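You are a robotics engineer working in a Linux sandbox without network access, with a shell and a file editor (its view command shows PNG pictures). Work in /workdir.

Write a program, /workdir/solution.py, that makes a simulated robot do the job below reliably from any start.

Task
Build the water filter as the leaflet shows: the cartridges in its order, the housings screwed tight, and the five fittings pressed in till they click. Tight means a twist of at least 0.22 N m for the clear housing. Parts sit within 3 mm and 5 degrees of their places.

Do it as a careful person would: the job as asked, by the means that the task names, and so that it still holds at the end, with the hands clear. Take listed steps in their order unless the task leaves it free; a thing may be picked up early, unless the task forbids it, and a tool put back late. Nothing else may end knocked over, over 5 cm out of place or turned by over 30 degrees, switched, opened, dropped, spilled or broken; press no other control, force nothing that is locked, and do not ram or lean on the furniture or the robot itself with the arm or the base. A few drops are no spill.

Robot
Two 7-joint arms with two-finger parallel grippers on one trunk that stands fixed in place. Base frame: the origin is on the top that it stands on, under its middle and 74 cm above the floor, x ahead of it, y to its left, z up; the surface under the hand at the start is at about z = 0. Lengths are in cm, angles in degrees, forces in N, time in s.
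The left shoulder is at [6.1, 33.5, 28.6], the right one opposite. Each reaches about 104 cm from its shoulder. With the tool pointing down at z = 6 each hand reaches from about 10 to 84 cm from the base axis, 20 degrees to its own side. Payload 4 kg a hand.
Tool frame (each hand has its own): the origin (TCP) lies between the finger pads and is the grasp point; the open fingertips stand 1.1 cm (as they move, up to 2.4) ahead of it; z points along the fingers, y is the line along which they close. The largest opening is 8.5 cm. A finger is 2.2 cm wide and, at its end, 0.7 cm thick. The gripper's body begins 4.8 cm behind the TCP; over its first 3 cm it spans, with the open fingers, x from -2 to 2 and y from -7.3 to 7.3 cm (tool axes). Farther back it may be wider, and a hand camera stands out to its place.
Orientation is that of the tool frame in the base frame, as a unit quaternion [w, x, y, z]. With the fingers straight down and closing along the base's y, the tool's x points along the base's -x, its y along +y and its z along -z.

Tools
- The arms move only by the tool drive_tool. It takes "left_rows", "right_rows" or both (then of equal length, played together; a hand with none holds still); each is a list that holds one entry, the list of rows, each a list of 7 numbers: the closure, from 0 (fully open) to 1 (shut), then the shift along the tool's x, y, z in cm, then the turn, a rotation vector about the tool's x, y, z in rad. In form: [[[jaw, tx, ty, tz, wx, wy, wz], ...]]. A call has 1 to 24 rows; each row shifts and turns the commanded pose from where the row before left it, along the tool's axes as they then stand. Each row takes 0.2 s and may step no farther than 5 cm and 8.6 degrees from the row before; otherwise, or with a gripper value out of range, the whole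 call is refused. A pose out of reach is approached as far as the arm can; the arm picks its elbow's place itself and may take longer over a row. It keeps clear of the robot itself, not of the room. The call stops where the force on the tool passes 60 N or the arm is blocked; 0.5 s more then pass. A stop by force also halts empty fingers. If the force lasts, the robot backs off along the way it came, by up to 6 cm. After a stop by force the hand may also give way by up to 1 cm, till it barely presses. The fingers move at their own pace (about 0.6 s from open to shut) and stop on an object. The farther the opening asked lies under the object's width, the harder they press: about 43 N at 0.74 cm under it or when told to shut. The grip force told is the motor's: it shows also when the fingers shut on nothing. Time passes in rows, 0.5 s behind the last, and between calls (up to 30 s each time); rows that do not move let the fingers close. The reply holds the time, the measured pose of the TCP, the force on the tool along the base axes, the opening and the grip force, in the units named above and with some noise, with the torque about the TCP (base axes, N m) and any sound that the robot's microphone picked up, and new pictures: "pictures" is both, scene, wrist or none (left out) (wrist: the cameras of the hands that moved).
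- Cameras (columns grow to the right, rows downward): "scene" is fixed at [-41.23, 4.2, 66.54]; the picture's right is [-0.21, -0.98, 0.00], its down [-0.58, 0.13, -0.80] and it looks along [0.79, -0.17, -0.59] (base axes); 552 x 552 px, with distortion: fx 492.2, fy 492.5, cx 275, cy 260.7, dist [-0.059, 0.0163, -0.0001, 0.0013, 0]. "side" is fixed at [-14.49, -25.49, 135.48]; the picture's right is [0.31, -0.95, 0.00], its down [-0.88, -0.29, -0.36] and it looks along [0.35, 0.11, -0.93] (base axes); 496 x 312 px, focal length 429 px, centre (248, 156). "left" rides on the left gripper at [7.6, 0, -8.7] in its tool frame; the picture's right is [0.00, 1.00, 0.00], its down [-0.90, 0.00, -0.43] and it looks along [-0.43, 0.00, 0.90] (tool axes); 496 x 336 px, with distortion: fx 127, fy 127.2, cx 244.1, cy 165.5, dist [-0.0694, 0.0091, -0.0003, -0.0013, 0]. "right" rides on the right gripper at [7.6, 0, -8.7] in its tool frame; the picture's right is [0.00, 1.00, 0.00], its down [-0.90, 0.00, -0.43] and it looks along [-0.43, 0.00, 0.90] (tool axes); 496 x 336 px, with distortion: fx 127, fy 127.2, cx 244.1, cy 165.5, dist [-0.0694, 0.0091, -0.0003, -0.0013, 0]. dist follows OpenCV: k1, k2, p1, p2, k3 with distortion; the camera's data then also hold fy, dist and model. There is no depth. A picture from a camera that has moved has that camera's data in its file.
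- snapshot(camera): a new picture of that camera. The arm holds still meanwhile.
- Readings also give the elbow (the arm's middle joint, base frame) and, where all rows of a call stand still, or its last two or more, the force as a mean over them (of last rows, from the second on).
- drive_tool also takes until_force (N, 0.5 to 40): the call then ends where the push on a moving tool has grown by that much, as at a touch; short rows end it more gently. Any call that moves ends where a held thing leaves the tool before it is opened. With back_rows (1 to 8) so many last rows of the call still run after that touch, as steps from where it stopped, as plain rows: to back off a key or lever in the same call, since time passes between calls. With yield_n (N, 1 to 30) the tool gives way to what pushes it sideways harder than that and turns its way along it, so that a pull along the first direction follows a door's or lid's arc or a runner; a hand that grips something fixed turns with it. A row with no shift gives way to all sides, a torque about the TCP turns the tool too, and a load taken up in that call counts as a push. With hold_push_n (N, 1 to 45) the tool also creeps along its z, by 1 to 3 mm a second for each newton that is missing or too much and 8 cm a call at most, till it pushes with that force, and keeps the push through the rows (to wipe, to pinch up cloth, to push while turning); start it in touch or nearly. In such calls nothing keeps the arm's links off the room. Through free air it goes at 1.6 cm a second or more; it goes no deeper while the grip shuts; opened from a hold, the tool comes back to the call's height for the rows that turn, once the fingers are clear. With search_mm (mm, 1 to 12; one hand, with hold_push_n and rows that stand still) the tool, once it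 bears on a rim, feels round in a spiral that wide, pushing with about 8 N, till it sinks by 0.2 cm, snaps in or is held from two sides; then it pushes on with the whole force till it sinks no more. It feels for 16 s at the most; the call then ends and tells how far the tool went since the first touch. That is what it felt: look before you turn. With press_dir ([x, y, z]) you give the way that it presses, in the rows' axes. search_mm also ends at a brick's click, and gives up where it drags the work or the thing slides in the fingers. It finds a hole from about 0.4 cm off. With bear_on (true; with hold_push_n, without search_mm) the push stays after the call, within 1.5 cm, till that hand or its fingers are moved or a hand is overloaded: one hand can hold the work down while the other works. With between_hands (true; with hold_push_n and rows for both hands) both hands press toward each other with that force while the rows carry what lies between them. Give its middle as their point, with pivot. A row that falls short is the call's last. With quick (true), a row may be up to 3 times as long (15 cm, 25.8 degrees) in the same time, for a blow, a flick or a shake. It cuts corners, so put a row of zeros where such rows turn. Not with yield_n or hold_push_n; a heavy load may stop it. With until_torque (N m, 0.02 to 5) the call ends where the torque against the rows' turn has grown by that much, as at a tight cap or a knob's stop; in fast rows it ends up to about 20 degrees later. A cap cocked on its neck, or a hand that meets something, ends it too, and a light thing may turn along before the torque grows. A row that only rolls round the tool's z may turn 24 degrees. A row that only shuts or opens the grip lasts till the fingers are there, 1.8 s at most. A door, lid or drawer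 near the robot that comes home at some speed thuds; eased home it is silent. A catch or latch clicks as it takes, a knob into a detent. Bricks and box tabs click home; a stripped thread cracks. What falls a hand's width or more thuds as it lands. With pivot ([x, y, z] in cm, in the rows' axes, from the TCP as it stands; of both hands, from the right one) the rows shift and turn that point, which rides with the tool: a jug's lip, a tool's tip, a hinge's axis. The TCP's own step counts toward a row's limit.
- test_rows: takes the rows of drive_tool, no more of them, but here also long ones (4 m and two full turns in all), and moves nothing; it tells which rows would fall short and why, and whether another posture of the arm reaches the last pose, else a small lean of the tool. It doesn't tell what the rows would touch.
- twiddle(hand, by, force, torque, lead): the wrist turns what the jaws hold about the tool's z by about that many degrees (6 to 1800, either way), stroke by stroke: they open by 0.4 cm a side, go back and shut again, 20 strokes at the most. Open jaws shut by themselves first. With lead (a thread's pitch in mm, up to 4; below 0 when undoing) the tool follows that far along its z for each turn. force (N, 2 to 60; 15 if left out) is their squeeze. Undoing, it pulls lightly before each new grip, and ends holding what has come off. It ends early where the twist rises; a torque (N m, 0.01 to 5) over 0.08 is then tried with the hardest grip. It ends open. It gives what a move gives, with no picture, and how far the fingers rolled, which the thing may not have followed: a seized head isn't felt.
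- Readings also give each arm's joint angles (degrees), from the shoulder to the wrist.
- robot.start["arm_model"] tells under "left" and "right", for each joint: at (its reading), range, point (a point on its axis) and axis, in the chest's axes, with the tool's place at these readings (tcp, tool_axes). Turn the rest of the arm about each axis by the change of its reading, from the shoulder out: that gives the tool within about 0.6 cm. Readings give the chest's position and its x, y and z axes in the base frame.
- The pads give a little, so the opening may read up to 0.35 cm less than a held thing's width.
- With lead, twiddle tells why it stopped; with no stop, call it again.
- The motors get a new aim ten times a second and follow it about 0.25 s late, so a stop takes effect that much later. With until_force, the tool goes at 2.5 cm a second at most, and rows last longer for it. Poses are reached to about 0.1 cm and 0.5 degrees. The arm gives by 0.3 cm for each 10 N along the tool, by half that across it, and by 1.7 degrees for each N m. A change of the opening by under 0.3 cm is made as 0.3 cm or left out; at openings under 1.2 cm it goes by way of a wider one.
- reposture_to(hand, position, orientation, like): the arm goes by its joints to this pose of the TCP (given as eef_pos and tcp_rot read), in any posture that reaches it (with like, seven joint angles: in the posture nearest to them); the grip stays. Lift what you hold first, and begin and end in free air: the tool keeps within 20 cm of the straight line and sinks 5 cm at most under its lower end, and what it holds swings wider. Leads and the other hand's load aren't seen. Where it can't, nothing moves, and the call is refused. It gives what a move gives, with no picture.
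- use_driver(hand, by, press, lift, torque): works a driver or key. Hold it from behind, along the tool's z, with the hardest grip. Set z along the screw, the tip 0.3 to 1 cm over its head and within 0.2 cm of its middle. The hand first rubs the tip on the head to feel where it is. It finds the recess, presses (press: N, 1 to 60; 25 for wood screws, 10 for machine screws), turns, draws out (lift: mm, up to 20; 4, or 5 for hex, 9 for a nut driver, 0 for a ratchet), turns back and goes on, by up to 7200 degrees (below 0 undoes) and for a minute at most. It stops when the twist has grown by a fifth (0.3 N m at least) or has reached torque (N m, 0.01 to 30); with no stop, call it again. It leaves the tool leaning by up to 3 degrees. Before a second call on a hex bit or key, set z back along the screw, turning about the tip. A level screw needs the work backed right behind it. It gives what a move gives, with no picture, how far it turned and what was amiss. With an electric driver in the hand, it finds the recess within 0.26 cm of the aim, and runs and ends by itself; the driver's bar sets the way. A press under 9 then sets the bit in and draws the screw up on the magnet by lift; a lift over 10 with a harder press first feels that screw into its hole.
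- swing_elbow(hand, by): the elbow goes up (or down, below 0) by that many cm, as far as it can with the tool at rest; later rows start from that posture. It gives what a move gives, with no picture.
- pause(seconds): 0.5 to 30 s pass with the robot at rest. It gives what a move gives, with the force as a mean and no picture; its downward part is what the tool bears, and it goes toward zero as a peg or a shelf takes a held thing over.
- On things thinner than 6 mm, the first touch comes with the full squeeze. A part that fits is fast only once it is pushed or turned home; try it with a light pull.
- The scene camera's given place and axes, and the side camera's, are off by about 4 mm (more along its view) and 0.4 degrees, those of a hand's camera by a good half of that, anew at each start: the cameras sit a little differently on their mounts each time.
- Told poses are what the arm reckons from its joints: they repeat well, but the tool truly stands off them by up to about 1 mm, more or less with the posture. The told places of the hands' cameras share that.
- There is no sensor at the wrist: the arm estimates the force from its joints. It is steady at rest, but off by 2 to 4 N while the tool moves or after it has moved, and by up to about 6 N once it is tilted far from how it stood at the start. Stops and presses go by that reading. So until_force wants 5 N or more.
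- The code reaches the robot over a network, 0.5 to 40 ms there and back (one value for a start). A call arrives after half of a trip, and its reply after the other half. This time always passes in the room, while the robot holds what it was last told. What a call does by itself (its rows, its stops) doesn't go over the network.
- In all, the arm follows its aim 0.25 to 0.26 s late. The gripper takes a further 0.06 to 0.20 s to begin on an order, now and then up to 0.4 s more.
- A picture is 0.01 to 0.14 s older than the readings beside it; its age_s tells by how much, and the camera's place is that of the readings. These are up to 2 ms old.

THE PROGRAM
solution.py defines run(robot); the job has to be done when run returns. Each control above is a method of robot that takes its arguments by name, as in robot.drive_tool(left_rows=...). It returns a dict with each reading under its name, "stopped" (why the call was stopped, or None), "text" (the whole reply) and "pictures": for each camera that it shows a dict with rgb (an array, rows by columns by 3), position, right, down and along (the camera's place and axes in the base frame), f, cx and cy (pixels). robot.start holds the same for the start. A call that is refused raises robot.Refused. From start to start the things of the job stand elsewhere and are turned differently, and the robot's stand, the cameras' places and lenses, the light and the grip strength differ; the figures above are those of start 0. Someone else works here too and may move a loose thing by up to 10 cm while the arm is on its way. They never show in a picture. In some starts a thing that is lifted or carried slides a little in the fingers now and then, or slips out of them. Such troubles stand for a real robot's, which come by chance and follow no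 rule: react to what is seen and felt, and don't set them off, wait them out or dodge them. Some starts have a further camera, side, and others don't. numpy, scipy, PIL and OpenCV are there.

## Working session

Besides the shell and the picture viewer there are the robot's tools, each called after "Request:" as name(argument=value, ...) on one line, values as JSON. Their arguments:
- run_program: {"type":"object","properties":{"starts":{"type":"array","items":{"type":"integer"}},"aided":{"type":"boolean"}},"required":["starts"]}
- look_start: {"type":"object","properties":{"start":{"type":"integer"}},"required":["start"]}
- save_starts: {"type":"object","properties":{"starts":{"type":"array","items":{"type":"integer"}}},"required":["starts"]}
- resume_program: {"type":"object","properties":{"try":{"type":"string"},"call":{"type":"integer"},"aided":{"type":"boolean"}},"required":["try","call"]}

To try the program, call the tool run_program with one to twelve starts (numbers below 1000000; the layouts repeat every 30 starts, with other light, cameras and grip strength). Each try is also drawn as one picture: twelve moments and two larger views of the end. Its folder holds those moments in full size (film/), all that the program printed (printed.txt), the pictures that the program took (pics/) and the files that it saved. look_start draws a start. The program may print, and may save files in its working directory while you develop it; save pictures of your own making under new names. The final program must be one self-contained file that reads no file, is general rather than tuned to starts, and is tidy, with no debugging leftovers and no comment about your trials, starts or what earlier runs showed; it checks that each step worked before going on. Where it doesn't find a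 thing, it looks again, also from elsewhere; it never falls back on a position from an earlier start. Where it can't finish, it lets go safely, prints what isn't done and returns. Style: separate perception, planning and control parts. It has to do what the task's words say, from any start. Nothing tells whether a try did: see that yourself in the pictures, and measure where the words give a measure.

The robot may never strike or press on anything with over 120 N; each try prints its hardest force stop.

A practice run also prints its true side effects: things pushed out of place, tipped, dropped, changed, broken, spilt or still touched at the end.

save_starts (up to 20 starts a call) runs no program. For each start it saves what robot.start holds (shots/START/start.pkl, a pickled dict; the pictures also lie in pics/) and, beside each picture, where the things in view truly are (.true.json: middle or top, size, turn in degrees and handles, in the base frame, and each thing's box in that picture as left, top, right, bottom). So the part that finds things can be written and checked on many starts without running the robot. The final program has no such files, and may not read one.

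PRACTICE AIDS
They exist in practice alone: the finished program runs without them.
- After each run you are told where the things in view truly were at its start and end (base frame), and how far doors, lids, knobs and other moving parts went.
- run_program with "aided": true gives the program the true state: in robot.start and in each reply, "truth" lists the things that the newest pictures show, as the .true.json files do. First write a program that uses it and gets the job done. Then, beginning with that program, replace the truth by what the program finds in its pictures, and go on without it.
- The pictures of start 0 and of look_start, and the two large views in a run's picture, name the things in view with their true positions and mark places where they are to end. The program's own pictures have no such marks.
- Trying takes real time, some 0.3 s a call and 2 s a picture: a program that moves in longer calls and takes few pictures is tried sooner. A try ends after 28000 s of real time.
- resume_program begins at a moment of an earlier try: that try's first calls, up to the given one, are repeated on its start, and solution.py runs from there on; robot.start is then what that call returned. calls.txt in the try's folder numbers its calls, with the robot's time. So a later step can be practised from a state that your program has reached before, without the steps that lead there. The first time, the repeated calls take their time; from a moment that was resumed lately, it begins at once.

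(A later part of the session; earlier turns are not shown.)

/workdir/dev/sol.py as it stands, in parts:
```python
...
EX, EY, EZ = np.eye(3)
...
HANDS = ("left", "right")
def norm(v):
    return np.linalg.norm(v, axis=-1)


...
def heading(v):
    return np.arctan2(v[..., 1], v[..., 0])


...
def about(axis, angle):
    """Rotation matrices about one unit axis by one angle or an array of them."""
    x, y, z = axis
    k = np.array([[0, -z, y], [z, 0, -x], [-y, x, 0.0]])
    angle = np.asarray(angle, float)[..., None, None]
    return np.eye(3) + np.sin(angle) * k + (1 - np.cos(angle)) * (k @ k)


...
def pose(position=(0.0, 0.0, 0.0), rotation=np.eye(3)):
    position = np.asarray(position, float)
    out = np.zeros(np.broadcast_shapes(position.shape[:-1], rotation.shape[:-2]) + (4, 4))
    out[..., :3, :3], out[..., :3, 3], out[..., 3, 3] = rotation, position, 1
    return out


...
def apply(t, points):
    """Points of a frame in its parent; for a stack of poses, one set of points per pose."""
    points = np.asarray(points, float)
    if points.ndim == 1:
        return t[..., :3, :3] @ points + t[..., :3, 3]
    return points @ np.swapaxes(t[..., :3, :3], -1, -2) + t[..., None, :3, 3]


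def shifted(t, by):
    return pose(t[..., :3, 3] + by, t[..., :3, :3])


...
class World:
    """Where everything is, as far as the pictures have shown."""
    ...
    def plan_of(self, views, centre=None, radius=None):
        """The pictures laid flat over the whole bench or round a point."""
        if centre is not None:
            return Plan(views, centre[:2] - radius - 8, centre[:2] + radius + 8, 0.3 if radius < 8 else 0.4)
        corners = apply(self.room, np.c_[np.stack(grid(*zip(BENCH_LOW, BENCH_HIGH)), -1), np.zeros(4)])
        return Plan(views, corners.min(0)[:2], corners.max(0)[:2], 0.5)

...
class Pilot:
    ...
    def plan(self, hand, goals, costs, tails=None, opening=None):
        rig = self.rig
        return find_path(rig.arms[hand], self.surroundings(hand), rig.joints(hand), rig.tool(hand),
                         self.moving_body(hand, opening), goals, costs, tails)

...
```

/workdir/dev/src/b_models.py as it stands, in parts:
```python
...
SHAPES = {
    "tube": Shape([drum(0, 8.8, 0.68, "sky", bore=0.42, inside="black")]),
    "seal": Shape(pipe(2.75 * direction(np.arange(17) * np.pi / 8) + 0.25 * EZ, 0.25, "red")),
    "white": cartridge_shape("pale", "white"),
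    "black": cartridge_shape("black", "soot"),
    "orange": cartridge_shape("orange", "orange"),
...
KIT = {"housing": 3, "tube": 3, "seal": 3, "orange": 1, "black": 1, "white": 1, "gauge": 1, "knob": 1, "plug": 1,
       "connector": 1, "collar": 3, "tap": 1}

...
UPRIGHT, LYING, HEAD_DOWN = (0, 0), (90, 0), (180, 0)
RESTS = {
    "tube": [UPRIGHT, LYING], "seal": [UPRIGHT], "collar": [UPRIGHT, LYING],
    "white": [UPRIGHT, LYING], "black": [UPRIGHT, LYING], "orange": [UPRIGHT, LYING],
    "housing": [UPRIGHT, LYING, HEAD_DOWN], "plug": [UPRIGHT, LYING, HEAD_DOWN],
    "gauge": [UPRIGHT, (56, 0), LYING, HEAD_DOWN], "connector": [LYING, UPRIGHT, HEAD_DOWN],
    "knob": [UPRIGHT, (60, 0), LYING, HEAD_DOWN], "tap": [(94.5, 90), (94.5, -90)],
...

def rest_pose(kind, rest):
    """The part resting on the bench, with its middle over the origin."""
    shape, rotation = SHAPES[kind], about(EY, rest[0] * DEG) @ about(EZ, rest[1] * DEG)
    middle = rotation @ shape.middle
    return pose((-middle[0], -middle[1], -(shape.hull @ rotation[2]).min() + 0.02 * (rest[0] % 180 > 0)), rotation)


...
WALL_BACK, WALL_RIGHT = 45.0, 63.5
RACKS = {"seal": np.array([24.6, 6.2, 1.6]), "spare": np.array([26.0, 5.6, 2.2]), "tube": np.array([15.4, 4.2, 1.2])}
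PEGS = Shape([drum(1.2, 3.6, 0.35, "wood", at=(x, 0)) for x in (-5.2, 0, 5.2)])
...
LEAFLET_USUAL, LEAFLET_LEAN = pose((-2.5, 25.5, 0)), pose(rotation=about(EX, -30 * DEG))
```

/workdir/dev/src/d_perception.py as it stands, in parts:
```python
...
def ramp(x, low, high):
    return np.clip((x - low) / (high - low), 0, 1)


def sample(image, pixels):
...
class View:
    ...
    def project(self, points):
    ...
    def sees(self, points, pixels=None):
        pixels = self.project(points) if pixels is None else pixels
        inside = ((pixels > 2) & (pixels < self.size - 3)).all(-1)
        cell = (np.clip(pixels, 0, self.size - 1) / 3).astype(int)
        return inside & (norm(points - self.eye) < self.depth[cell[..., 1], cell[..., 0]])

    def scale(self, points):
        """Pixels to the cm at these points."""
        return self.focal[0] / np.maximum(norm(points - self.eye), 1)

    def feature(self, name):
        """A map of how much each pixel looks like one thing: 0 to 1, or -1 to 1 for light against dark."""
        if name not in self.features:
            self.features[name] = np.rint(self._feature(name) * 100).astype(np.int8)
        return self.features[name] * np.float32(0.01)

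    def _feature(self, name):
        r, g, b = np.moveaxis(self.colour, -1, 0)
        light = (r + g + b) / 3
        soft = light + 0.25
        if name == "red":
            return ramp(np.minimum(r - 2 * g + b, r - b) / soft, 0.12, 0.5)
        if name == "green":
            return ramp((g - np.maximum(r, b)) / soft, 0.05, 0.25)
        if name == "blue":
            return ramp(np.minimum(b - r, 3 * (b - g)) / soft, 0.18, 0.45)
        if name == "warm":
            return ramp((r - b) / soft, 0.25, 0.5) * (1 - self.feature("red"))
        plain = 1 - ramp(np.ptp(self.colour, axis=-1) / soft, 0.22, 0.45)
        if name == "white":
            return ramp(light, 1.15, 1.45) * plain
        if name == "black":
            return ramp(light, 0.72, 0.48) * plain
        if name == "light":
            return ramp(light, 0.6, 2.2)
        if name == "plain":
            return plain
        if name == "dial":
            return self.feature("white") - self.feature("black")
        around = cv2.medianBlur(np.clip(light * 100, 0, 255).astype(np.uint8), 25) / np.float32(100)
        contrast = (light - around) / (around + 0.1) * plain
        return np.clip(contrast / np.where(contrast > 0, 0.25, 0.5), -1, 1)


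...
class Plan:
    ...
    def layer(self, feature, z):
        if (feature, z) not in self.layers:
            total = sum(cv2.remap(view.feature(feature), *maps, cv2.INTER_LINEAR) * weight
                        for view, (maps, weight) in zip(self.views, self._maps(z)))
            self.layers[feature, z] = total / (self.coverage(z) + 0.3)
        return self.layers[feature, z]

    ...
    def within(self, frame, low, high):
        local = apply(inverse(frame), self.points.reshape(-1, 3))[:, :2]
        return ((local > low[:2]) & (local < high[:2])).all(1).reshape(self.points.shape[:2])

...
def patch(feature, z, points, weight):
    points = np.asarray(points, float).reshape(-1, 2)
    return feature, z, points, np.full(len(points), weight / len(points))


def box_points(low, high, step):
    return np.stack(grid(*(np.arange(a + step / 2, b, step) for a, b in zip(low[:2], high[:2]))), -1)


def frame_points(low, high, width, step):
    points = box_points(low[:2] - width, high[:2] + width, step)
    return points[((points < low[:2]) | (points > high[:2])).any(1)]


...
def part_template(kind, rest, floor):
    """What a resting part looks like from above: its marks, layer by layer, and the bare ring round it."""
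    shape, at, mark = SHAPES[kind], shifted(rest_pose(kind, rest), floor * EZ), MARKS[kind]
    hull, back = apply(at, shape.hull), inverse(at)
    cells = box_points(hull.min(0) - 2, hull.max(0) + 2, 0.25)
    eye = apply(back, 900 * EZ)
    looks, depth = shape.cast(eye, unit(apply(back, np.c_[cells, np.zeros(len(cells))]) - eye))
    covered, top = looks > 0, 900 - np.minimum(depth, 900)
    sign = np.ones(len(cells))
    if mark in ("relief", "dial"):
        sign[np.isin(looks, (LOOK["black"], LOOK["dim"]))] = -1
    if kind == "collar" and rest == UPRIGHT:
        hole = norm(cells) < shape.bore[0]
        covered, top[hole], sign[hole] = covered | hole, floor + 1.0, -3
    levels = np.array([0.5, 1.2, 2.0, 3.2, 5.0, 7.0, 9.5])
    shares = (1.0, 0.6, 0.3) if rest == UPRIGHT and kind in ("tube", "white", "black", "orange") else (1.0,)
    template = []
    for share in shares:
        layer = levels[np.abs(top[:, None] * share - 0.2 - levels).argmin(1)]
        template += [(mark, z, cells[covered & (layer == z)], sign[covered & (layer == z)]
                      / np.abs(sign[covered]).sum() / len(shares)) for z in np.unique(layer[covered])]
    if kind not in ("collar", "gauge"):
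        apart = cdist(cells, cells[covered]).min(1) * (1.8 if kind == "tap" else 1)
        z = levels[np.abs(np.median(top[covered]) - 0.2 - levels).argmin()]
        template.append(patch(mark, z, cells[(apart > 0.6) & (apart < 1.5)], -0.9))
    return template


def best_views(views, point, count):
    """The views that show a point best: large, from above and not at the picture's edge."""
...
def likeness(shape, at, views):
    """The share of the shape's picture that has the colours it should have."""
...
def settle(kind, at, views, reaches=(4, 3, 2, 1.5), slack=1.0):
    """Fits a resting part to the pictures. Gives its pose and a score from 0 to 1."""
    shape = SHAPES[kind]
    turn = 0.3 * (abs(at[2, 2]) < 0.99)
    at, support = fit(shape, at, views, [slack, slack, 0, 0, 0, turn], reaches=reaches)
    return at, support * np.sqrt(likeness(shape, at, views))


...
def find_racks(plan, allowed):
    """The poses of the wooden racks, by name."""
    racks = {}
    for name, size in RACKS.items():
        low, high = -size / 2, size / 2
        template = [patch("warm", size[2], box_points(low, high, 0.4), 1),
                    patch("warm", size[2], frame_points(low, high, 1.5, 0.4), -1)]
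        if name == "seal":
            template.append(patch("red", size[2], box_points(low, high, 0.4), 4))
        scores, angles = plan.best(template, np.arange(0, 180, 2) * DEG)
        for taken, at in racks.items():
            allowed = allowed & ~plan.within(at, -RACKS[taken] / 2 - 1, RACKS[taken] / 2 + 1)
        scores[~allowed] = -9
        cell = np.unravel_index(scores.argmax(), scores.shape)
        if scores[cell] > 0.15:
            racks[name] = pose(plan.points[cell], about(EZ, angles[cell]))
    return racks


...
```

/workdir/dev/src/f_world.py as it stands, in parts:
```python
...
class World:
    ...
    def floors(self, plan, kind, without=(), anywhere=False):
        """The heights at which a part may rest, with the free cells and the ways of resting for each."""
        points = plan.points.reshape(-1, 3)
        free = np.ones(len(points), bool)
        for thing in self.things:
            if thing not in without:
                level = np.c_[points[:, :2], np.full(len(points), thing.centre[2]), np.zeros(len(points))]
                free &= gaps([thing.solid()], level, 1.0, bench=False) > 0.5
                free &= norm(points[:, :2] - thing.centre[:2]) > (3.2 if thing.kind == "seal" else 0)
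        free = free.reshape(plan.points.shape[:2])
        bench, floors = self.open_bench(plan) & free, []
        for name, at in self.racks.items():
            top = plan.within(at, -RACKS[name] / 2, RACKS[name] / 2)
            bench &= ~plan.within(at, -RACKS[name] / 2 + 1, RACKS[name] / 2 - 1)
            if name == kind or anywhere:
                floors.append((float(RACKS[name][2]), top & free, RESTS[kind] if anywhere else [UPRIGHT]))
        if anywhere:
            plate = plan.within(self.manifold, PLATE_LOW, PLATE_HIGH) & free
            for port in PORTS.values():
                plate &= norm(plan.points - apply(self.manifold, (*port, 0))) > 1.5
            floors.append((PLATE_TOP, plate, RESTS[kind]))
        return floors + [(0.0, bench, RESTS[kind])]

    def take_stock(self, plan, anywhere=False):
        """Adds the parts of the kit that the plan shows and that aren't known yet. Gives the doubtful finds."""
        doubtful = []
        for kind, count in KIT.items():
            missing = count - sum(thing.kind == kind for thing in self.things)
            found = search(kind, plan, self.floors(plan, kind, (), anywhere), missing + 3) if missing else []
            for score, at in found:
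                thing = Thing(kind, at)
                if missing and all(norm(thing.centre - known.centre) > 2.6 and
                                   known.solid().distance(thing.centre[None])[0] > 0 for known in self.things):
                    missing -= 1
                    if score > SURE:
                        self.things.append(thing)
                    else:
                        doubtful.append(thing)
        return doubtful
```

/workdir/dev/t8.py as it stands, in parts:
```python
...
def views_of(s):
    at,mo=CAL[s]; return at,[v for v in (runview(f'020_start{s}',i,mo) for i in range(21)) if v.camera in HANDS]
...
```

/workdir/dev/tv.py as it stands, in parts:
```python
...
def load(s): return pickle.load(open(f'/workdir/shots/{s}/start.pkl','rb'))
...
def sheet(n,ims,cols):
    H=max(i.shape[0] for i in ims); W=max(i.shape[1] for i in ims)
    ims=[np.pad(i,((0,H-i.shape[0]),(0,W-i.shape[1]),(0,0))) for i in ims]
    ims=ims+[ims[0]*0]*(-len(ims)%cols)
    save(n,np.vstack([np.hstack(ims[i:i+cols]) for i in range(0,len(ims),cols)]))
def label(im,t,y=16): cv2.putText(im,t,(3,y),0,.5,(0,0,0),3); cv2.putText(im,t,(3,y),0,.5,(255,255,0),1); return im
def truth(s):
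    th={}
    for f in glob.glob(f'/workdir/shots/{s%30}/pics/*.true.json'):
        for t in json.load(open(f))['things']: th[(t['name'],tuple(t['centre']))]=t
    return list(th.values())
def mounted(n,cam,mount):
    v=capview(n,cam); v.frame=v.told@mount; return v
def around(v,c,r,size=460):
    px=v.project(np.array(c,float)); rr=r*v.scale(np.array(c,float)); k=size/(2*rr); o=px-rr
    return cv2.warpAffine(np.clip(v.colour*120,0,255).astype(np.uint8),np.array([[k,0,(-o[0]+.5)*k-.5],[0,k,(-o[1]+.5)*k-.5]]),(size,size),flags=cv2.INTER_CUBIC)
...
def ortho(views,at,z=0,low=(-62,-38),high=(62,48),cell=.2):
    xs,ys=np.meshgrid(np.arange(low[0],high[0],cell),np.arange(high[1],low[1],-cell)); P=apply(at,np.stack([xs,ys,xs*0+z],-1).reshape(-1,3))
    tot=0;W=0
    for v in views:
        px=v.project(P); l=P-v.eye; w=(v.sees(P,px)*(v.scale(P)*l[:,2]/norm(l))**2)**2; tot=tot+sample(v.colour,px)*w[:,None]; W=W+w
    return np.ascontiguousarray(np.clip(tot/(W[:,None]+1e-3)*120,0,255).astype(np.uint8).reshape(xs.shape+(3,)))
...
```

```bash
cd /workdir/dev; cat x_survey.py devlog.py fake.py t5.py tv.py t8.py t9.py build.py
```

```text
import sys; sys.path.insert(0,'/workdir/dev')
import devlog
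def run(robot):
    S=devlog.install(globals())
    rig=Rig(robot)
    views=[rig.view(c,p) for c,p in robot.start['pictures'].items()]
    at,score=find_manifold(views)
    world=World(at); pilot=Pilot(rig,world)
    spots=box_points(BENCH_LOW,BENCH_HIGH-[0,20],2.5); rig.bench=apply(at,np.c_[spots,np.zeros(len(spots))])
    for hand in HANDS:
        arm=rig.arms[hand]
        line=apply(at,np.array([[x,-1,3.5] for x in np.arange(-13,14,2.)]))
        near=line[np.argmin(np.abs(norm(line[:,:2]-arm.shoulder[:2])-44))]
        yaw0=yaw_and_tilt(rig.tool(hand))[0]
        side=np.sign(arm.shoulder[1])
        for k in range(4):
            sgn=np.sign(rig.joints(hand)[6]) if k==0 else sgn
            try: views.append(pilot.look(near,22,(hand,),yaw=yaw0+sgn*k*np.pi/2))
            except Trouble as e: print('T',e)
    for x,y in [(44,20),(44,-15),(15,-20),(12,20),(-14,-20),(-16,20),(-43,-15),(-43,20)]:
        try: views.append(pilot.look(apply(at,np.array([x,y,0.])),28))
        except Trouble as e: print('T',e)
    sheet=at@LEAFLET_USUAL@LEAFLET_LEAN
    try: views.append(pilot.look(apply(sheet,np.array([13,0,21.])),18))
    except Trouble as e: print('T',e)
    import time
    print('t',rig.state['t'],'cpu',time.process_time())
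"""development wrapper: logs calls, stores raw views"""
import pickle,time,os,numpy as np
np.set_printoptions(precision=2,suppress=True,linewidth=200)
def install(G,tag=''):
    Rig,Pilot,View=G['Rig'],G['Pilot'],G['View']
    log=open('log.txt','w')
    def L(*a): print(*a,file=log,flush=True)
    G['LOG']=L
    S={'n':0,'pic':0}
    call=Rig.call
    def c(self,control,**k):
        r=call(self,control,**k); S['n']+=1
        if control!='snapshot':
            h=k.get('hand') or ('left' if 'left_rows' in k else 'right')
            extra=[l for l in r['text'].split('\n') if not l.startswith(('left','right','chest','t:','truth'))]
            opt={a:b for a,b in k.items() if not a.endswith('rows') and a not in('hand',)}
            L(f"  #{S['n']} {control[:5]} {h[0]} n{len(k.get(h+'_rows',[[]])[0])} {opt or ''} t{r['t']:.0f} p{r[h+'_eef_pos']} F{r[h+'_force']} M{r[h+'_wrist_torque'][2]} w{r[h+'_gripper_width']} q{np.round(r[h+'_joint angles']).astype(int).tolist()}",' | '.join(extra)[:200], 'STOP '+r['stopped'][:90] if r['stopped'] else '')
        return r
    Rig.call=c
    view=Rig.view
    os.makedirs('views',exist_ok=True)
    def v(self,camera,picture=None):
        picture=picture or self.call('snapshot',camera=camera)['pictures'][camera]
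        out=view(self,camera,picture); out.n=S['pic']
        pickle.dump(dict(picture={k:x for k,x in picture.items()},state={k:x for k,x in self.state.items() if k.startswith(('left','right'))},camera=camera,mount=self.mounts.get(camera,np.eye(4)),bench=self.bench.astype(np.float32),call=S['n']),open(f"views/{S['pic']:03d}.pkl",'wb'))
        L(f"  #{S['n']} view {S['pic']} {camera} eye {out.eye}"); S['pic']+=1
        return out
    Rig.view=v
    fol=Pilot.follow
    def f(self,hand,path,opening=None):
        fol(self,hand,path,opening)
        L(f"     path cost {path.cost:.1f} rows {len(path.poses)-1} miss {self.rig.miss(hand,path.poses[-1]):.2f} qerr {np.degrees(np.abs(self.rig.joints(hand)-path.joints).max()):.1f} swivel {np.degrees(self.rig.arms[hand].swivel(self.rig.joints(hand))):.0f} cpu {time.process_time():.0f}")
    Pilot.follow=f
    for name in ('raise_elbow','clear_other','go_aside','reposture'):
        def w(self,*a,_f=getattr(Pilot,name),_n=name):
            L('   remedy',_n,a[0]); return _f(self,*a)
        setattr(Pilot,name,w)
    return S
"""kinematic stand-in for the robot, to test planning offline"""
from tv import *
class Fake:
    class Refused(Exception): pass
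    def __init__(s,start):
        s.start=load(start); s.q={h:np.radians(s.start[h+'_joint angles']) for h in HANDS}; s.w={h:8.5 for h in HANDS}; s.t=0; s.hold={h:0 for h in HANDS}
    def reply(s):
        r={'t':s.t,'stopped':None,'text':''}
        for h in HANDS:
            T=ARMS[h].forward(s.q[h]); x,y,z,w=Rotation.from_matrix(T[:3,:3]).as_quat()
            r.update({h+'_eef_pos':T[:3,3].round(2).tolist(),h+'_tcp_rot':[w,x,y,z],h+'_joint angles':np.degrees(s.q[h]).tolist(),h+'_gripper_width':max(s.w[h],s.hold[h]),h+'_force':[0,0,0],h+'_wrist_torque':[0,0,0]})
        return r
    def drive_tool(s,**k):
        for h in HANDS:
            if h+'_rows' in k:
                T=ARMS[h].forward(s.q[h])
                for row in k[h+'_rows'][0]:
                    assert norm(np.array(row[1:4]))<5 and (norm(np.array(row[4:]))<8.6*DEG or norm(np.array(row[1:6]))<1e-6)
                    T0=T
                    for f in (.5,1):
                        T=T0@pose(np.array(row[1:4])*f,from_rotvec(np.array(row[4:])*f)); s.q[h]=np.clip(ARMS[h].follow(s.q[h],T,3)[0],*ARMS[h].limits.T)
                    s.w[h]=8.5*(1-row[0]); s.t+=.2
        s.t+=.5; return s.reply()
    def swing_elbow(s,hand,by):
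        a=ARMS[hand]; q=s.q[hand]; s.q[hand]=a.solve(a.forward(q),np.zeros(()),q[1]<0,q[5]<0); s.t+=3; return s.reply()
    def reposture_to(s,hand,position,orientation,like): s.q[hand]=np.radians(like); s.t+=8; return s.reply()
    def snapshot(s,camera):
        p=dict(s.start['pictures'][camera])
        if camera in HANDS:
            T=ARMS[camera].forward(s.q[camera]); p.update(position=apply(T,CAMERA_AT),right=T[:3,1],down=T[:3,:3]@[-.903,0,-.43],along=T[:3,:3]@[-.43,0,.903])
        return {'pictures':{camera:p}}
import sys; sys.path[:0]=['/workdir/dev','/workdir']
import fake,solution
solution.run(fake.Fake(int(sys.argv[1])))
import pickle,numpy as np,cv2,time,json,glob
import sol
from sol import *
np.set_printoptions(precision=2,suppress=True,linewidth=200)
def load(s): return pickle.load(open(f'/workdir/shots/{s}/start.pkl','rb'))
D0=load(0)
ARMS={h:Arm(D0['arm_model'][h],np.array(D0['chest position'])) for h in HANDS}
BENCH0=np.c_[box_points((0,-50),(56,50),2.),np.zeros(28*50)]
def toolpose(d,h):
    q=d[h+'_tcp_rot']; return pose(d[h+'_eef_pos'],Rotation.from_quat([*q[1:],q[0]]).as_matrix())
def blockers(d,cam):
    out=[MAST_FOOT,MAST_POLE]
    for h in HANDS:
        q=np.radians(d[h+'_joint angles']); w=min(8.5,d[h+'_gripper_width'])
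        hb=hand_balls(w) if h!=cam else np.concatenate([finger_balls(w),PALM])
        out+=[ARMS[h].column,ARMS[h].link_balls(q),moved(toolpose(d,h),hb)]
    return np.concatenate(out)
def startviews(s):
    d=load(s); return {c:View(p,blockers(d,c),BENCH0,c) for c,p in d['pictures'].items()}
def capview(n,cam):
    d=pickle.load(open(f'/workdir/cap/{n}.pkl','rb')); return View(d,blockers(d,cam),BENCH0,cam)
def show(v,k=1,gain=120):
    return np.ascontiguousarray(cv2.resize(np.clip(v.colour*gain,0,255).astype(np.uint8),None,fx=k,fy=k,interpolation=cv2.INTER_CUBIC))
def masked(v,k=1):
    im=show(v,k); m=cv2.resize((v.depth<900).astype(np.uint8),None,fx=3*k,fy=3*k,interpolation=cv2.INTER_NEAREST)[:im.shape[0],:im.shape[1]]>0
    im[m]=im[m]*0.6+np.array([0,90,0]); return im
def draw(im,v,shape,at,k=1,col=(255,255,0),o=(0,0)):
    p=apply(at,shape.edges(apply(inverse(at),v.eye),0.25)[0])
    for q in (v.project(p[v.sees(p)])-o+.5)*k-.5: cv2.circle(im,(int(round(q[0])),int(round(q[1]))),0 if k<4 else 1,col,-1)
    return im
def crop(v,shape,at,size=400,pad=1.3,extra=()):
    px=v.project(apply(at,shape.hull)); c=(px.max(0)+px.min(0))/2; r=min(np.ptp(px,axis=0).max()/2*pad+3,200); k=size/(2*r); o=c-r
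    im=cv2.warpAffine(np.clip(v.colour*120,0,255).astype(np.uint8),np.array([[k,0,(-o[0]+.5)*k-.5],[0,k,(-o[1]+.5)*k-.5]]),(size,size),flags=cv2.INTER_CUBIC)
    for a,col in extra: draw(im,v,shape,a,k,col,o)
    return draw(im,v,shape,at,k,o=o)
def save(n,im): cv2.imwrite(f'/workdir/v/{n}.png',im[:,:,::-1])
def sheet(n,ims,cols):
    H=max(i.shape[0] for i in ims); W=max(i.shape[1] for i in ims)
    ims=[np.pad(i,((0,H-i.shape[0]),(0,W-i.shape[1]),(0,0))) for i in ims]
    ims=ims+[ims[0]*0]*(-len(ims)%cols)
    save(n,np.vstack([np.hstack(ims[i:i+cols]) for i in range(0,len(ims),cols)]))
def label(im,t,y=16): cv2.putText(im,t,(3,y),0,.5,(0,0,0),3); cv2.putText(im,t,(3,y),0,.5,(255,255,0),1); return im
def truth(s):
    th={}
    for f in glob.glob(f'/workdir/shots/{s%30}/pics/*.true.json'):
        for t in json.load(open(f))['things']: th[(t['name'],tuple(t['centre']))]=t
    return list(th.values())
def mounted(n,cam,mount):
    v=capview(n,cam); v.frame=v.told@mount; return v
def around(v,c,r,size=460):
    px=v.project(np.array(c,float)); rr=r*v.scale(np.array(c,float)); k=size/(2*rr); o=px-rr
    return cv2.warpAffine(np.clip(v.colour*120,0,255).astype(np.uint8),np.array([[k,0,(-o[0]+.5)*k-.5],[0,k,(-o[1]+.5)*k-.5]]),(size,size),flags=cv2.INTER_CUBIC)
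def runview(run,i,mounts=None):
    d=pickle.load(open(f'/workdir/runs/{run}/views/{i:03d}.pkl','rb'))
    v=View(d['picture'],blockers(d['state'],d['camera']),d['bench'].astype(float),d['camera']); v.state=d['state']; v.n=i; v.call=d['call']
    v.frame=v.told@(d['mount'] if mounts is None else mounts.get(d['camera'],np.eye(4))); return v
def runviews(run): return [runview(run,i) for i in range(len(glob.glob(f'/workdir/runs/{run}/views/*.pkl')))]
def ortho(views,at,z=0,low=(-62,-38),high=(62,48),cell=.2):
    xs,ys=np.meshgrid(np.arange(low[0],high[0],cell),np.arange(high[1],low[1],-cell)); P=apply(at,np.stack([xs,ys,xs*0+z],-1).reshape(-1,3))
    tot=0;W=0
    for v in views:
        px=v.project(P); l=P-v.eye; w=(v.sees(P,px)*(v.scale(P)*l[:,2]/norm(l))**2)**2; tot=tot+sample(v.colour,px)*w[:,None]; W=W+w
    return np.ascontiguousarray(np.clip(tot/(W[:,None]+1e-3)*120,0,255).astype(np.uint8).reshape(xs.shape+(3,)))
def overlay(w,vs,z=1.2,cell=.14,low=(-62,-38),high=(62,36)):
    im=ortho(vs,w.room,z,low,high,cell); back=inverse(w.room)
    def px(p): p=apply(back,p); return np.c_[(p[:,0]-low[0])/cell,(high[1]-p[:,1])/cell].astype(np.int32)
    for n,a in w.racks.items():
        q=px(apply(a,RACKS[n]*np.array([[-.5,-.5,0],[.5,-.5,0],[.5,.5,0],[-.5,.5,0]]))); cv2.polylines(im,[q],True,(0,255,255),1); cv2.putText(im,n,tuple(q[0]),0,.4,(0,255,255))
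    cv2.polylines(im,[px(apply(w.leaflet,np.array([[-21,4,0],[-21,0,0],[21,0,0],[21,4,0.]])))],False,(0,255,0),1)
    for t in w.things:
        q=px(apply(t.at,t.shape.hull)); cv2.polylines(im,[cv2.convexHull(q)],True,(255,255,0),1); cv2.putText(im,t.kind[:4],tuple(q.max(0)),0,.4,(255,255,0))
    return im
from tv import *
import sys
CAL=pickle.load(open('cal.pkl','rb'))
NAME={'red seal':'seal','core tube':'tube','white cartridge':'white','black cartridge':'black','orange cartridge':'orange','grey collar':'collar','clear housing':'housing','pressure gauge':'gauge'}
COUNT={'seal':3,'tube':3,'collar':3,'housing':3}
def views_of(s):
    at,mo=CAL[s]; return at,[v for v in (runview(f'020_start{s}',i,mo) for i in range(21)) if v.camera in HANDS]
def survey(s):
    at,vs=views_of(s); w=World(at)
    w.leaflet,sc=find_leaflet(vs,w.leaflet); plan=w.plan_of(vs); w.racks=find_racks(plan,w.open_bench(plan)); w.surveyed=True
    return w,vs,w.take_stock(plan)
if __name__=='__main__':
  for s in map(int,sys.argv[1:]):
    t=time.process_time(); w,vs,doubt=survey(s); T=truth(s); line=''; at=w.manifold
    for th in w.things+doubt:
        sc=settle(th.kind,th.at,best_views(vs,th.centre,4),(1.5,))[1]
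        d=min([norm(th.centre-t['centre']) for t in T if NAME[t['name']]==th.kind],default=None)
        if d is None or d>.3 or sc<.35: line+=f" {'?'*(th in doubt)}{th.kind[:4]}:{sc:.2f}/{np.degrees(lean(th.at)):.0f}"+(f"[{d:.1f}]" if d is not None else '')
    print(s,len(w.things),len(w.racks),line,'cpu %.0f'%(time.process_time()-t)); pickle.dump(w,open(f'/workdir/dev/worlds/{s}.pkl','wb'))
from t8 import *
ims=[]
for s in map(int,sys.argv[1:]):
    w=pickle.load(open(f'worlds/{s}.pkl','rb')); ims.append(label(overlay(w,views_of(s)[1]),str(s)))
sheet('ortho',ims,2)
import glob,sys
src='\n\n'.join(open(f).read().rstrip()+'\n' for f in sorted(glob.glob('/workdir/dev/src/*.py')))
open('/workdir/dev/sol.py','w').write(src)
if len(sys.argv)>1:
    extra='' if sys.argv[1]=='final' else '\n\n'+open(sys.argv[1]).read()
    open('/workdir/solution.py','w').write(src+extra)
```

```bash
cd /workdir/dev; cat > t11.py <<'E'
from t8 import *
ims=[]
for s in map(int,sys.argv[1:]):
    at,vs=views_of(s); w=World(at); plan=w.plan_of(vs)
    T=[t for t in truth(s) if t['name']=='core tube']; c=np.mean([t['centre'] for t in T],0)
    d=np.array(T[0]['centre'])-T[1]['centre']; fr=pose((c[0],c[1],0),about(EZ,heading(d)))
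    im=ortho(vs,fr,1.2,(-11,-5),(11,5),.06)
    lay=plan.layer('warm',1.2); m=plan.within(fr,-RACKS['tube']/2,RACKS['tube']/2)
    col=np.median(im[60:100,100:130].reshape(-1,3),0)/120
    print(s,'warm inside',lay[m].mean().round(2),'colour',col,((col[0]-col[2])/(col.mean()+.25)).round(2))
    ims.append(label(im,str(s)))
sheet('ortho',ims,3)
E
python3 t11.py 0 1 2 3 4 5 6 7 8 9 10 11
```

```text
0 warm inside 0.36 colour [1.01 0.91 0.78] 0.2
1 warm inside 0.47 colour [1.13 0.94 0.68] 0.38
2 warm inside 0.27 colour [1.08 0.97 0.83] 0.21
3 warm inside 0.29 colour [1.08 1.03 0.83] 0.2
4 warm inside 0.39 colour [1.01 0.88 0.68] 0.3
5 warm inside 0.36 colour [1.24 1.07 0.82] 0.32
6 warm inside 0.35 colour [1.09 0.93 0.7 ] 0.34
7 warm inside 0.32 colour [1.11 0.97 0.82] 0.23
8 warm inside 0.3 colour [1.17 1.   0.78] 0.32
9 warm inside 0.33 colour [1.08 0.96 0.78] 0.26
10 warm inside 0.24 colour [1.07 0.96 0.79] 0.24
11 warm inside 0.2 colour [1.08 0.99 0.86] 0.18
```

View /workdir/v/ortho.png

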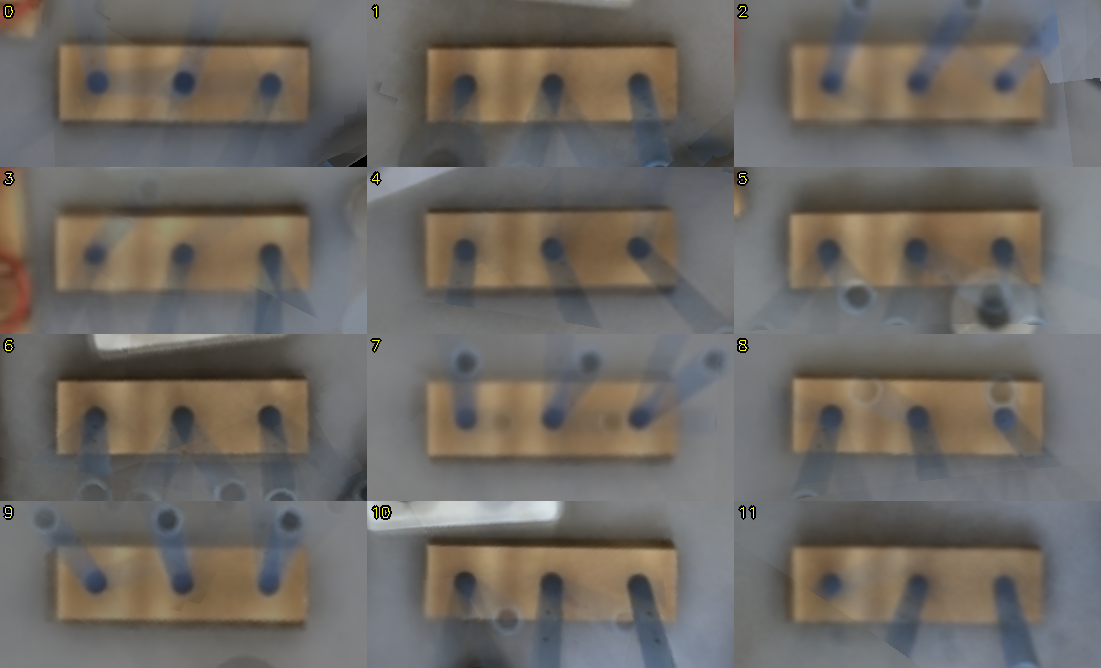

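```bash
cd /workdir/dev; python3 - <<'E'
import re
p='src/d_perception.py'; s=open(p).read()
s=s.replace('''        plain = 1 - ramp(np.ptp''','''        if name == "wood":
            return ramp((r - b) / soft, 0.14, 0.32) * (1 - self.feature("red"))
        plain = 1 - ramp(np.ptp''')
s=s.replace('''        template = [patch("warm", size[2], box_points(low, high, 0.4), 1),
                    patch("warm", size[2], frame_points(low, high, 1.5, 0.4), -1)]
''','''        template = [patch("wood", size[2], box_points(low, high, 0.4), 1),
                    patch("wood", size[2], frame_points(low, high, 1.5, 0.4), -1)]
        if name == "tube":
            template += [patch("blue", z, PEGS.a[:, :2], 0.3) for z in (2.0, 5.0)]
''')
open(p,'w').write(s)
p='src/b_models.py'; s=open(p).read()
s=s.replace('np.array([15.4, 4.2, 1.2])','np.array([15.0, 4.4, 1.2])')
s=s.replace('''"connector": 1, "collar": 3, "tap": 1}''','''"connector": 1, "tap": 1, "collar": 3}''')
s=s.replace('''

def rest_pose(''','''STANDING = ("tube", "seal", "collar", "white", "black", "orange")


def rest_pose(''')
open(p,'w').write(s)
p='src/f_world.py'; s=open(p).read()
s=s.replace("return floors + [(0.0, bench, RESTS[kind])]","return floors + [(0.0, bench, [UPRIGHT] if kind in STANDING and not anywhere else RESTS[kind])]")
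s=s.replace("missing + 3) if missing","missing + 4) if missing")
open(p,'w').write(s)
E
python3 build.py; (python3 t8.py 0 1 2 3 4 5 > /tmp/a.txt & python3 t8.py 6 7 8 9 10 11 > /tmp/b.txt; wait); cat /tmp/a.txt /tmp/b.txt
cat > t12.py <<'E'
from t8 import *
ims=[]
for s in (2,3):
    at,vs=views_of(s); c=np.array([t['centre'] for t in truth(s) if t['name']=='white cartridge'][0])
    P=shifted(rest_pose('white',UPRIGHT),c*[1,1,0])
    for v in best_views(vs,c,3): ims.append(label(around(v,c,9,300),f'{s} v{v.n}'))
    print(s,settle('white',P,best_views(vs,c,4))[1],likeness(SHAPES['white'],P,best_views(vs,c,4)))
sheet('ortho',ims,3)
E
python3 t12.py
```

```text
0 20 3  knob:0.39/0 plug:0.82/180 conn:0.58/90 tap:0.45/94 cpu 19
1 20 3  knob:0.50/0 plug:0.74/180 conn:0.55/90 tap:0.36/94 cpu 19
2 19 3  seal:0.31/0[0.2] seal:0.25/0[0.2] knob:0.41/0 plug:0.73/180 conn:0.67/90 tap:0.42/95 ?whit:0.14/0[46.3] cpu 11
3 20 3  tube:0.30/0[0.4] tube:0.28/0[0.1] seal:0.31/0[0.4] knob:0.39/0 plug:0.70/180 conn:0.66/90 tap:0.43/94 cpu 11
4 19 3  hous:0.32/90[0.1] tube:0.33/0[0.1] seal:0.29/0[0.1] knob:0.44/0 plug:0.62/180 conn:0.30/90 tap:0.36/95 ?seal:0.21/0[0.2] cpu 11
5 20 3  knob:0.28/180 plug:0.60/180 conn:0.60/90 tap:0.34/95 cpu 11
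6 20 3  gaug:0.43/56[0.3] knob:0.43/0 plug:0.69/90 conn:0.65/90 tap:0.54/94 cpu 19
7 20 3  hous:0.35/90[0.1] seal:0.35/0[0.1] knob:0.31/0 plug:0.68/180 conn:0.48/90 tap:0.31/95 cpu 11
8 20 3  knob:0.45/0 plug:0.80/180 conn:0.71/90 tap:0.59/95 cpu 11
9 20 3  knob:0.41/0 plug:0.69/180 conn:0.55/90 tap:0.47/94 cpu 11
10 19 3  hous:0.33/90[0.3] tube:0.24/0[0.1] knob:0.49/0 plug:0.70/180 conn:0.63/90 tap:0.54/94 ?coll:0.20/0[34.3] cpu 11
11 20 3  hous:0.29/0[0.2] tube:0.33/0[0.1] seal:0.33/0[0.1] seal:0.32/0[0.2] seal:0.31/0[0.1] knob:0.32/180 plug:0.65/180 conn:0.54/90 tap:0.41/94 cpu 11
2 0.4562239456602022 0.9806935787200928
3 0.3689718826255125 0.9450613856315613
```

View /workdir/v/ortho.png

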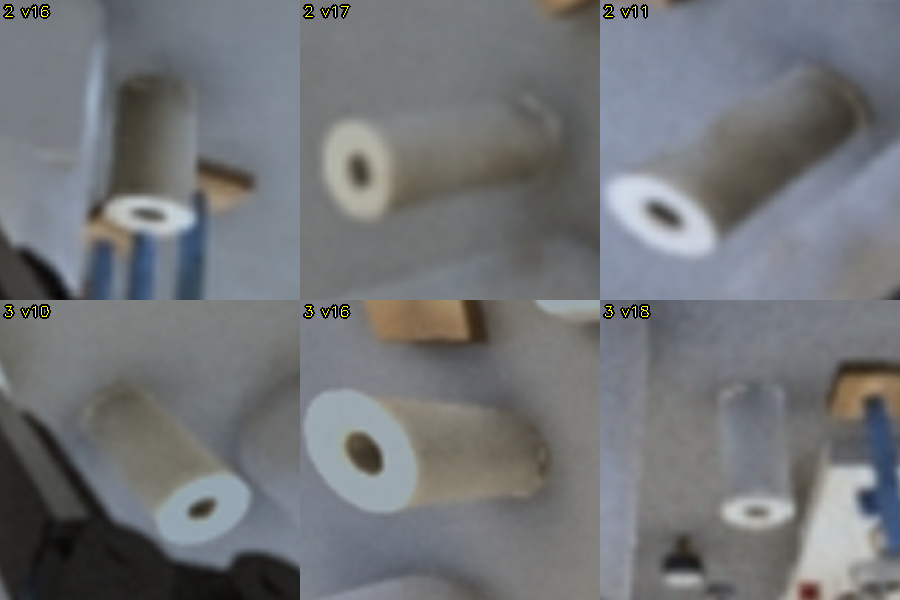

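```bash
cd /workdir/dev; sed -i 's/kind in ("tube", "white", "black", "orange") else/kind in ("tube", "black", "orange") else/' src/d_perception.py; python3 build.py; python3 t8.py 2 3 
cat > t13.py <<'E'
from t8 import *
def rectify(v,fr,low,high,cell):
    xs,zs=np.meshgrid(np.arange(low[0],high[0],cell),np.arange(high[1],low[1],-cell))
    P=apply(fr,np.stack([xs,xs*0,zs],-1).reshape(-1,3))
    return np.ascontiguousarray(np.clip(sample(v.colour,v.project(P))*105,0,255).astype(np.uint8).reshape(xs.shape+(3,)))
if __name__=='__main__':
  ims=[]
  for s in range(12):
    at,vs=views_of(s); w=pickle.load(open(f'worlds/{s}.pkl','rb'))
    ims.append(label(rectify(vs[-1],w.leaflet@LEAFLET_LEAN,(4,15),(23,31),.06),str(s)))
  sheet('ortho',ims,4)
E
python3 t13.py
```

```text
2 20 3  seal:0.31/0[0.2] seal:0.25/0[0.2] knob:0.41/0 plug:0.73/180 conn:0.67/90 tap:0.42/95 cpu 11
3 20 3  tube:0.30/0[0.4] tube:0.28/0[0.1] seal:0.31/0[0.4] knob:0.39/0 plug:0.70/180 conn:0.66/90 tap:0.43/94 cpu 11
```

View /workdir/v/ortho.png

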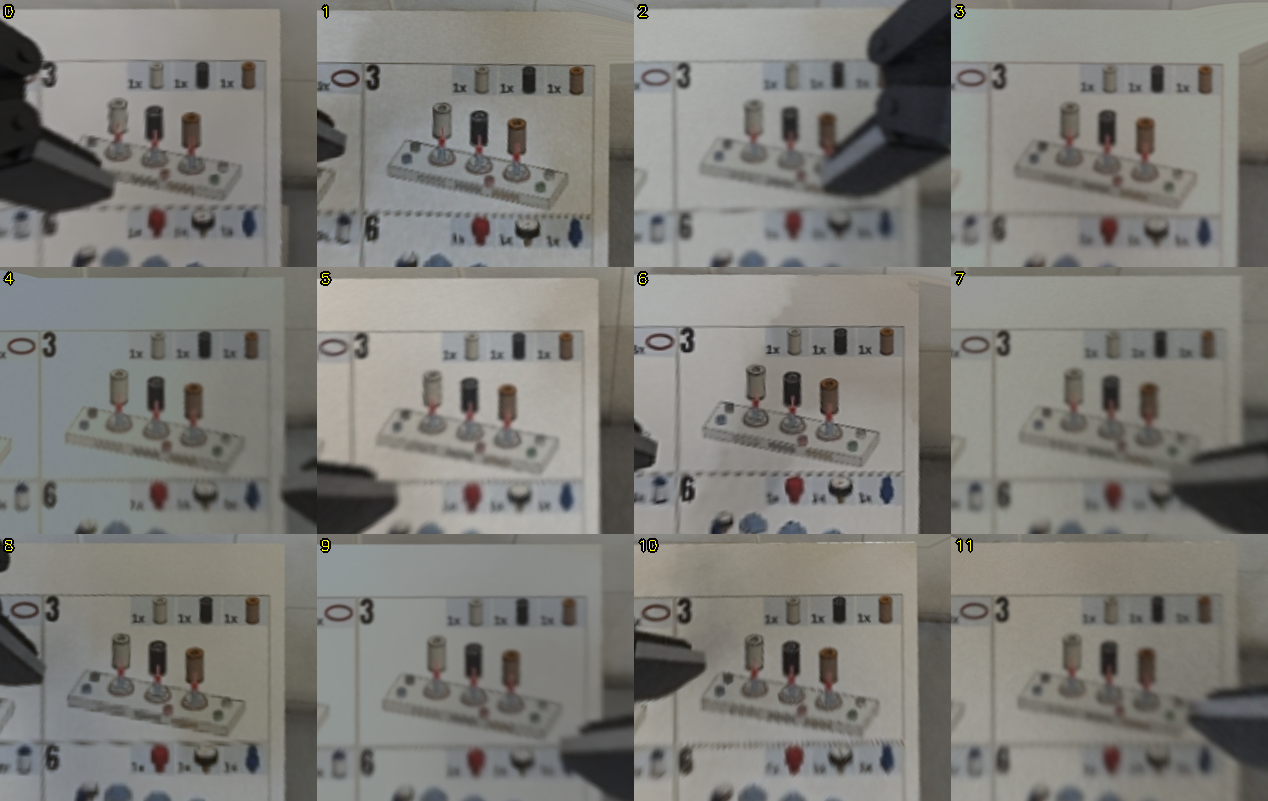

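```bash
cd /workdir/dev; ls ../cap | tr '\n' ' '; ls ../v | tr '\n' ' '; python3 -c "
from tv import *
for s in range(8):
    print([ {k:v for k,v in t.items() if k not in ('box',)} for t in truth(s) if 'gauge' in t['name']][:1])
"
```

```text
a0.pkl base-14.pkl base-7.pkl base0.pkl base14.pkl base7.pkl blue_above.pkl blue_held.pkl blue_pre.pkl blue_v0.pkl blue_v1.pkl cart0_above.pkl cart0_after.pkl cart0_held.pkl cart1_above.pkl cart1_after.pkl cart1_held.pkl coll0.pkl coll0_above.pkl coll0_after.pkl coll0_held.pkl coll1.pkl coll1_above.pkl coll1_after.pkl coll1_held.pkl collar_above.pkl collar_held.pkl collar_pre.pkl collar_v0.pkl collar_v1.pkl conn0.pkl conn1.pkl conn2.pkl gaug0.pkl gaug1.pkl gaug2.pkl gauge_above.pkl gauge_held.pkl gauge_pre.pkl gauge_v0.pkl gauge_v1.pkl green_above.pkl green_held.pkl green_pre.pkl green_v0.pkl green_v1.pkl hand0.pkl hand180.pkl hand90.pkl hand90c.pkl hand90h.pkl hous0.pkl hous1.pkl hous2.pkl hous3.pkl hous_above.pkl hous_held.pkl hous_top.pkl hous_touch.pkl hous_turn.pkl hous_turned.pkl hous_up.pkl jaw0.pkl jaw1.pkl jaw2.pkl jaw3.pkl jaw4.pkl jaw5.pkl jaw6.pkl jaw7.pkl jaw8.5.pkl knob0.pkl knob1.pkl knob2.pkl knob_above.pkl knob_after.pkl knob_touch.pkl leaf0.pkl leaf1.pkl leaf2.pkl leaf3.pkl leaf4.pkl leaf5.pkl leaf6.pkl leaf7.pkl leaf8.pkl m0.pkl m1.pkl m10.pkl m11.pkl m2.pkl m3.pkl m4.pkl m5.pkl m6.pkl m7.pkl m8.pkl m9.pkl p_blue_-120_0.pkl p_blue_-120_5.pkl p_blue_-50_0.pkl p_blue_-50_5.pkl p_gauge_-130_0.pkl p_gauge_-130_5.pkl p_gauge_-40_0.pkl p_gauge_-40_5.pkl p_green_-90_0.pkl p_green_-90_5.pkl p_green_0_0.pkl p_green_0_5.pkl p_red_-120_0.pkl p_red_-120_5.pkl p_red_-45_0.pkl p_red_-45_5.pkl p_tap_-90_0.pkl p_tap_-90_5.pkl p_tap_0_0.pkl p_tap_0_5.pkl plug0.pkl plug1.pkl plug2.pkl press0_-45.pkl press0_45.pkl press1_-45.pkl press1_45.pkl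 r0.pkl r1.pkl r2.pkl r3.pkl r4.pkl r5.pkl sc0.pkl seal0_above.pkl seal0_after.pkl seal0_down.pkl seal0_held.pkl seal0_pre.pkl seal1_above.pkl seal1_after.pkl seal1_down.pkl seal1_held.pkl seal1_pre.pkl seal2_above.pkl seal2_after.pkl seal2_down.pkl seal2_held.pkl seal2_pre.pkl tap0.pkl tap1.pkl tap2.pkl tube0_above.pkl tube0_after.pkl tube0_down.pkl tube0_held.pkl tube1_above.pkl tube1_after.pkl tube1_down.pkl tube1_held.pkl tube2_above.pkl tube2_after.pkl tube2_down.pkl tube2_held.pkl tw.pkl base.png cal.png hand.png hs.png leaf.png leaf0.png m0.png m1.png m2.png m3.png m4.png mask.png or0.png or1.png ortho.png parts.png s0_left.png s0_right.png s0_scene.png s0_side.png s1_left.png s1_right.png s1_scene.png s1_side.png s2_left.png s2_right.png s2_scene.png s2_side.png s3_left.png s3_right.png s3_scene.png s3_side.png t2.png tap.png [{'name': 'pressure gauge', 'centre': [21.1, -19.4, 1.8], 'size': [3.6, 3.6, 3.6], 'yaw': -1.0, 'tilt': 0, 'foot_top_z': [0.0, 3.6]}]
[{'name': 'pressure gauge', 'centre': [57.7, -19.3, 1.8], 'size': [3.6, 3.6, 3.6], 'yaw': 114.0, 'tilt': 0, 'foot_top_z': [0.0, 3.6]}]
[{'name': 'pressure gauge', 'centre': [45.2, 11.6, 1.8], 'size': [3.6, 3.6, 3.6], 'yaw': -123.0, 'tilt': 0, 'foot_top_z': [0.0, 3.6]}]
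[{'name': 'pressure gauge', 'centre': [11.8, 2.3, 1.8], 'size': [3.6, 3.6, 3.6], 'yaw': -138.0, 'tilt': 0, 'foot_top_z': [0.0, 3.6]}]
[{'name': 'pressure gauge', 'centre': [9.8, -2.1, 1.8], 'size': [3.6, 3.6, 3.6], 'yaw': 59.0, 'tilt': 0, 'foot_top_z': [0.0, 3.6]}]
[{'name': 'pressure gauge', 'centre': [56.2, -32.2, 1.8], 'size': [3.6, 3.6, 3.6], 'yaw': 105.0, 'tilt': 0, 'foot_top_z': [0.0, 3.6]}]
[{'name': 'pressure gauge', 'centre': [49.8, -17.6, 1.3], 'size': [3.6, 3.6, 3.6], 'yaw': 162.0, 'tilt': 57, 'foot_top_z': [-1.8, 4.4]}]
[{'name': 'pressure gauge', 'centre': [39.3, 20.7, 1.3], 'size': [3.6, 3.6, 3.6], 'yaw': 149.0, 'tilt': 58, 'foot_top_z': [-1.4, 4.0]}]
```

```bash
cd /workdir/dev; cat > t14.py <<'E'
from t13 import *
M0=pickle.load(open('mount0r.pkl','rb'))
w=pickle.load(open('worlds/0.pkl','rb')); mo=CAL[0][1]; fr=w.leaflet@LEAFLET_LEAN
def cv(n):
    d=pickle.load(open(f'/workdir/cap/{n}.pkl','rb')); cam=min(HANDS,key=lambda h:norm(np.array(d[h+'_eef_pos'])-d['position'])); return mounted(n,cam,mo[cam])
L=[cv(f'leaf{i}') for i in range(9)]
ims=[]
for lo,hi in (((7,9.5),(21,18.5)),((-21,1),(-7,10)),((-7,1),(7,10)),((7,1),(21,10))):
    c=apply(fr,np.array([(lo[0]+hi[0])/2,0,(lo[1]+hi[1])/2])); v=max(L,key=lambda v:v.scale(c)*v.sees(c))
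    ims.append(rectify(v,fr,lo,hi,.025))
sheet('leaf',ims,2)
ims=[]
for n,k in (('gaug0','gauge'),('gaug1','gauge'),('gauge_pre','gauge'),('knob0','knob'),('knob1','knob'),('green_pre','knob')):
    t=[t for t in w.things if t.kind==k][0]; v=cv(n)
    ims.append(label(ortho([v],pose(t.at[:3,3]),3.6 if k=='gauge' else 3.0,(-2.5,-2.5),(2.5,2.5),.025),n))
sheet('parts',ims,6)
E
python3 t14.py
```

```text
(no output)
```

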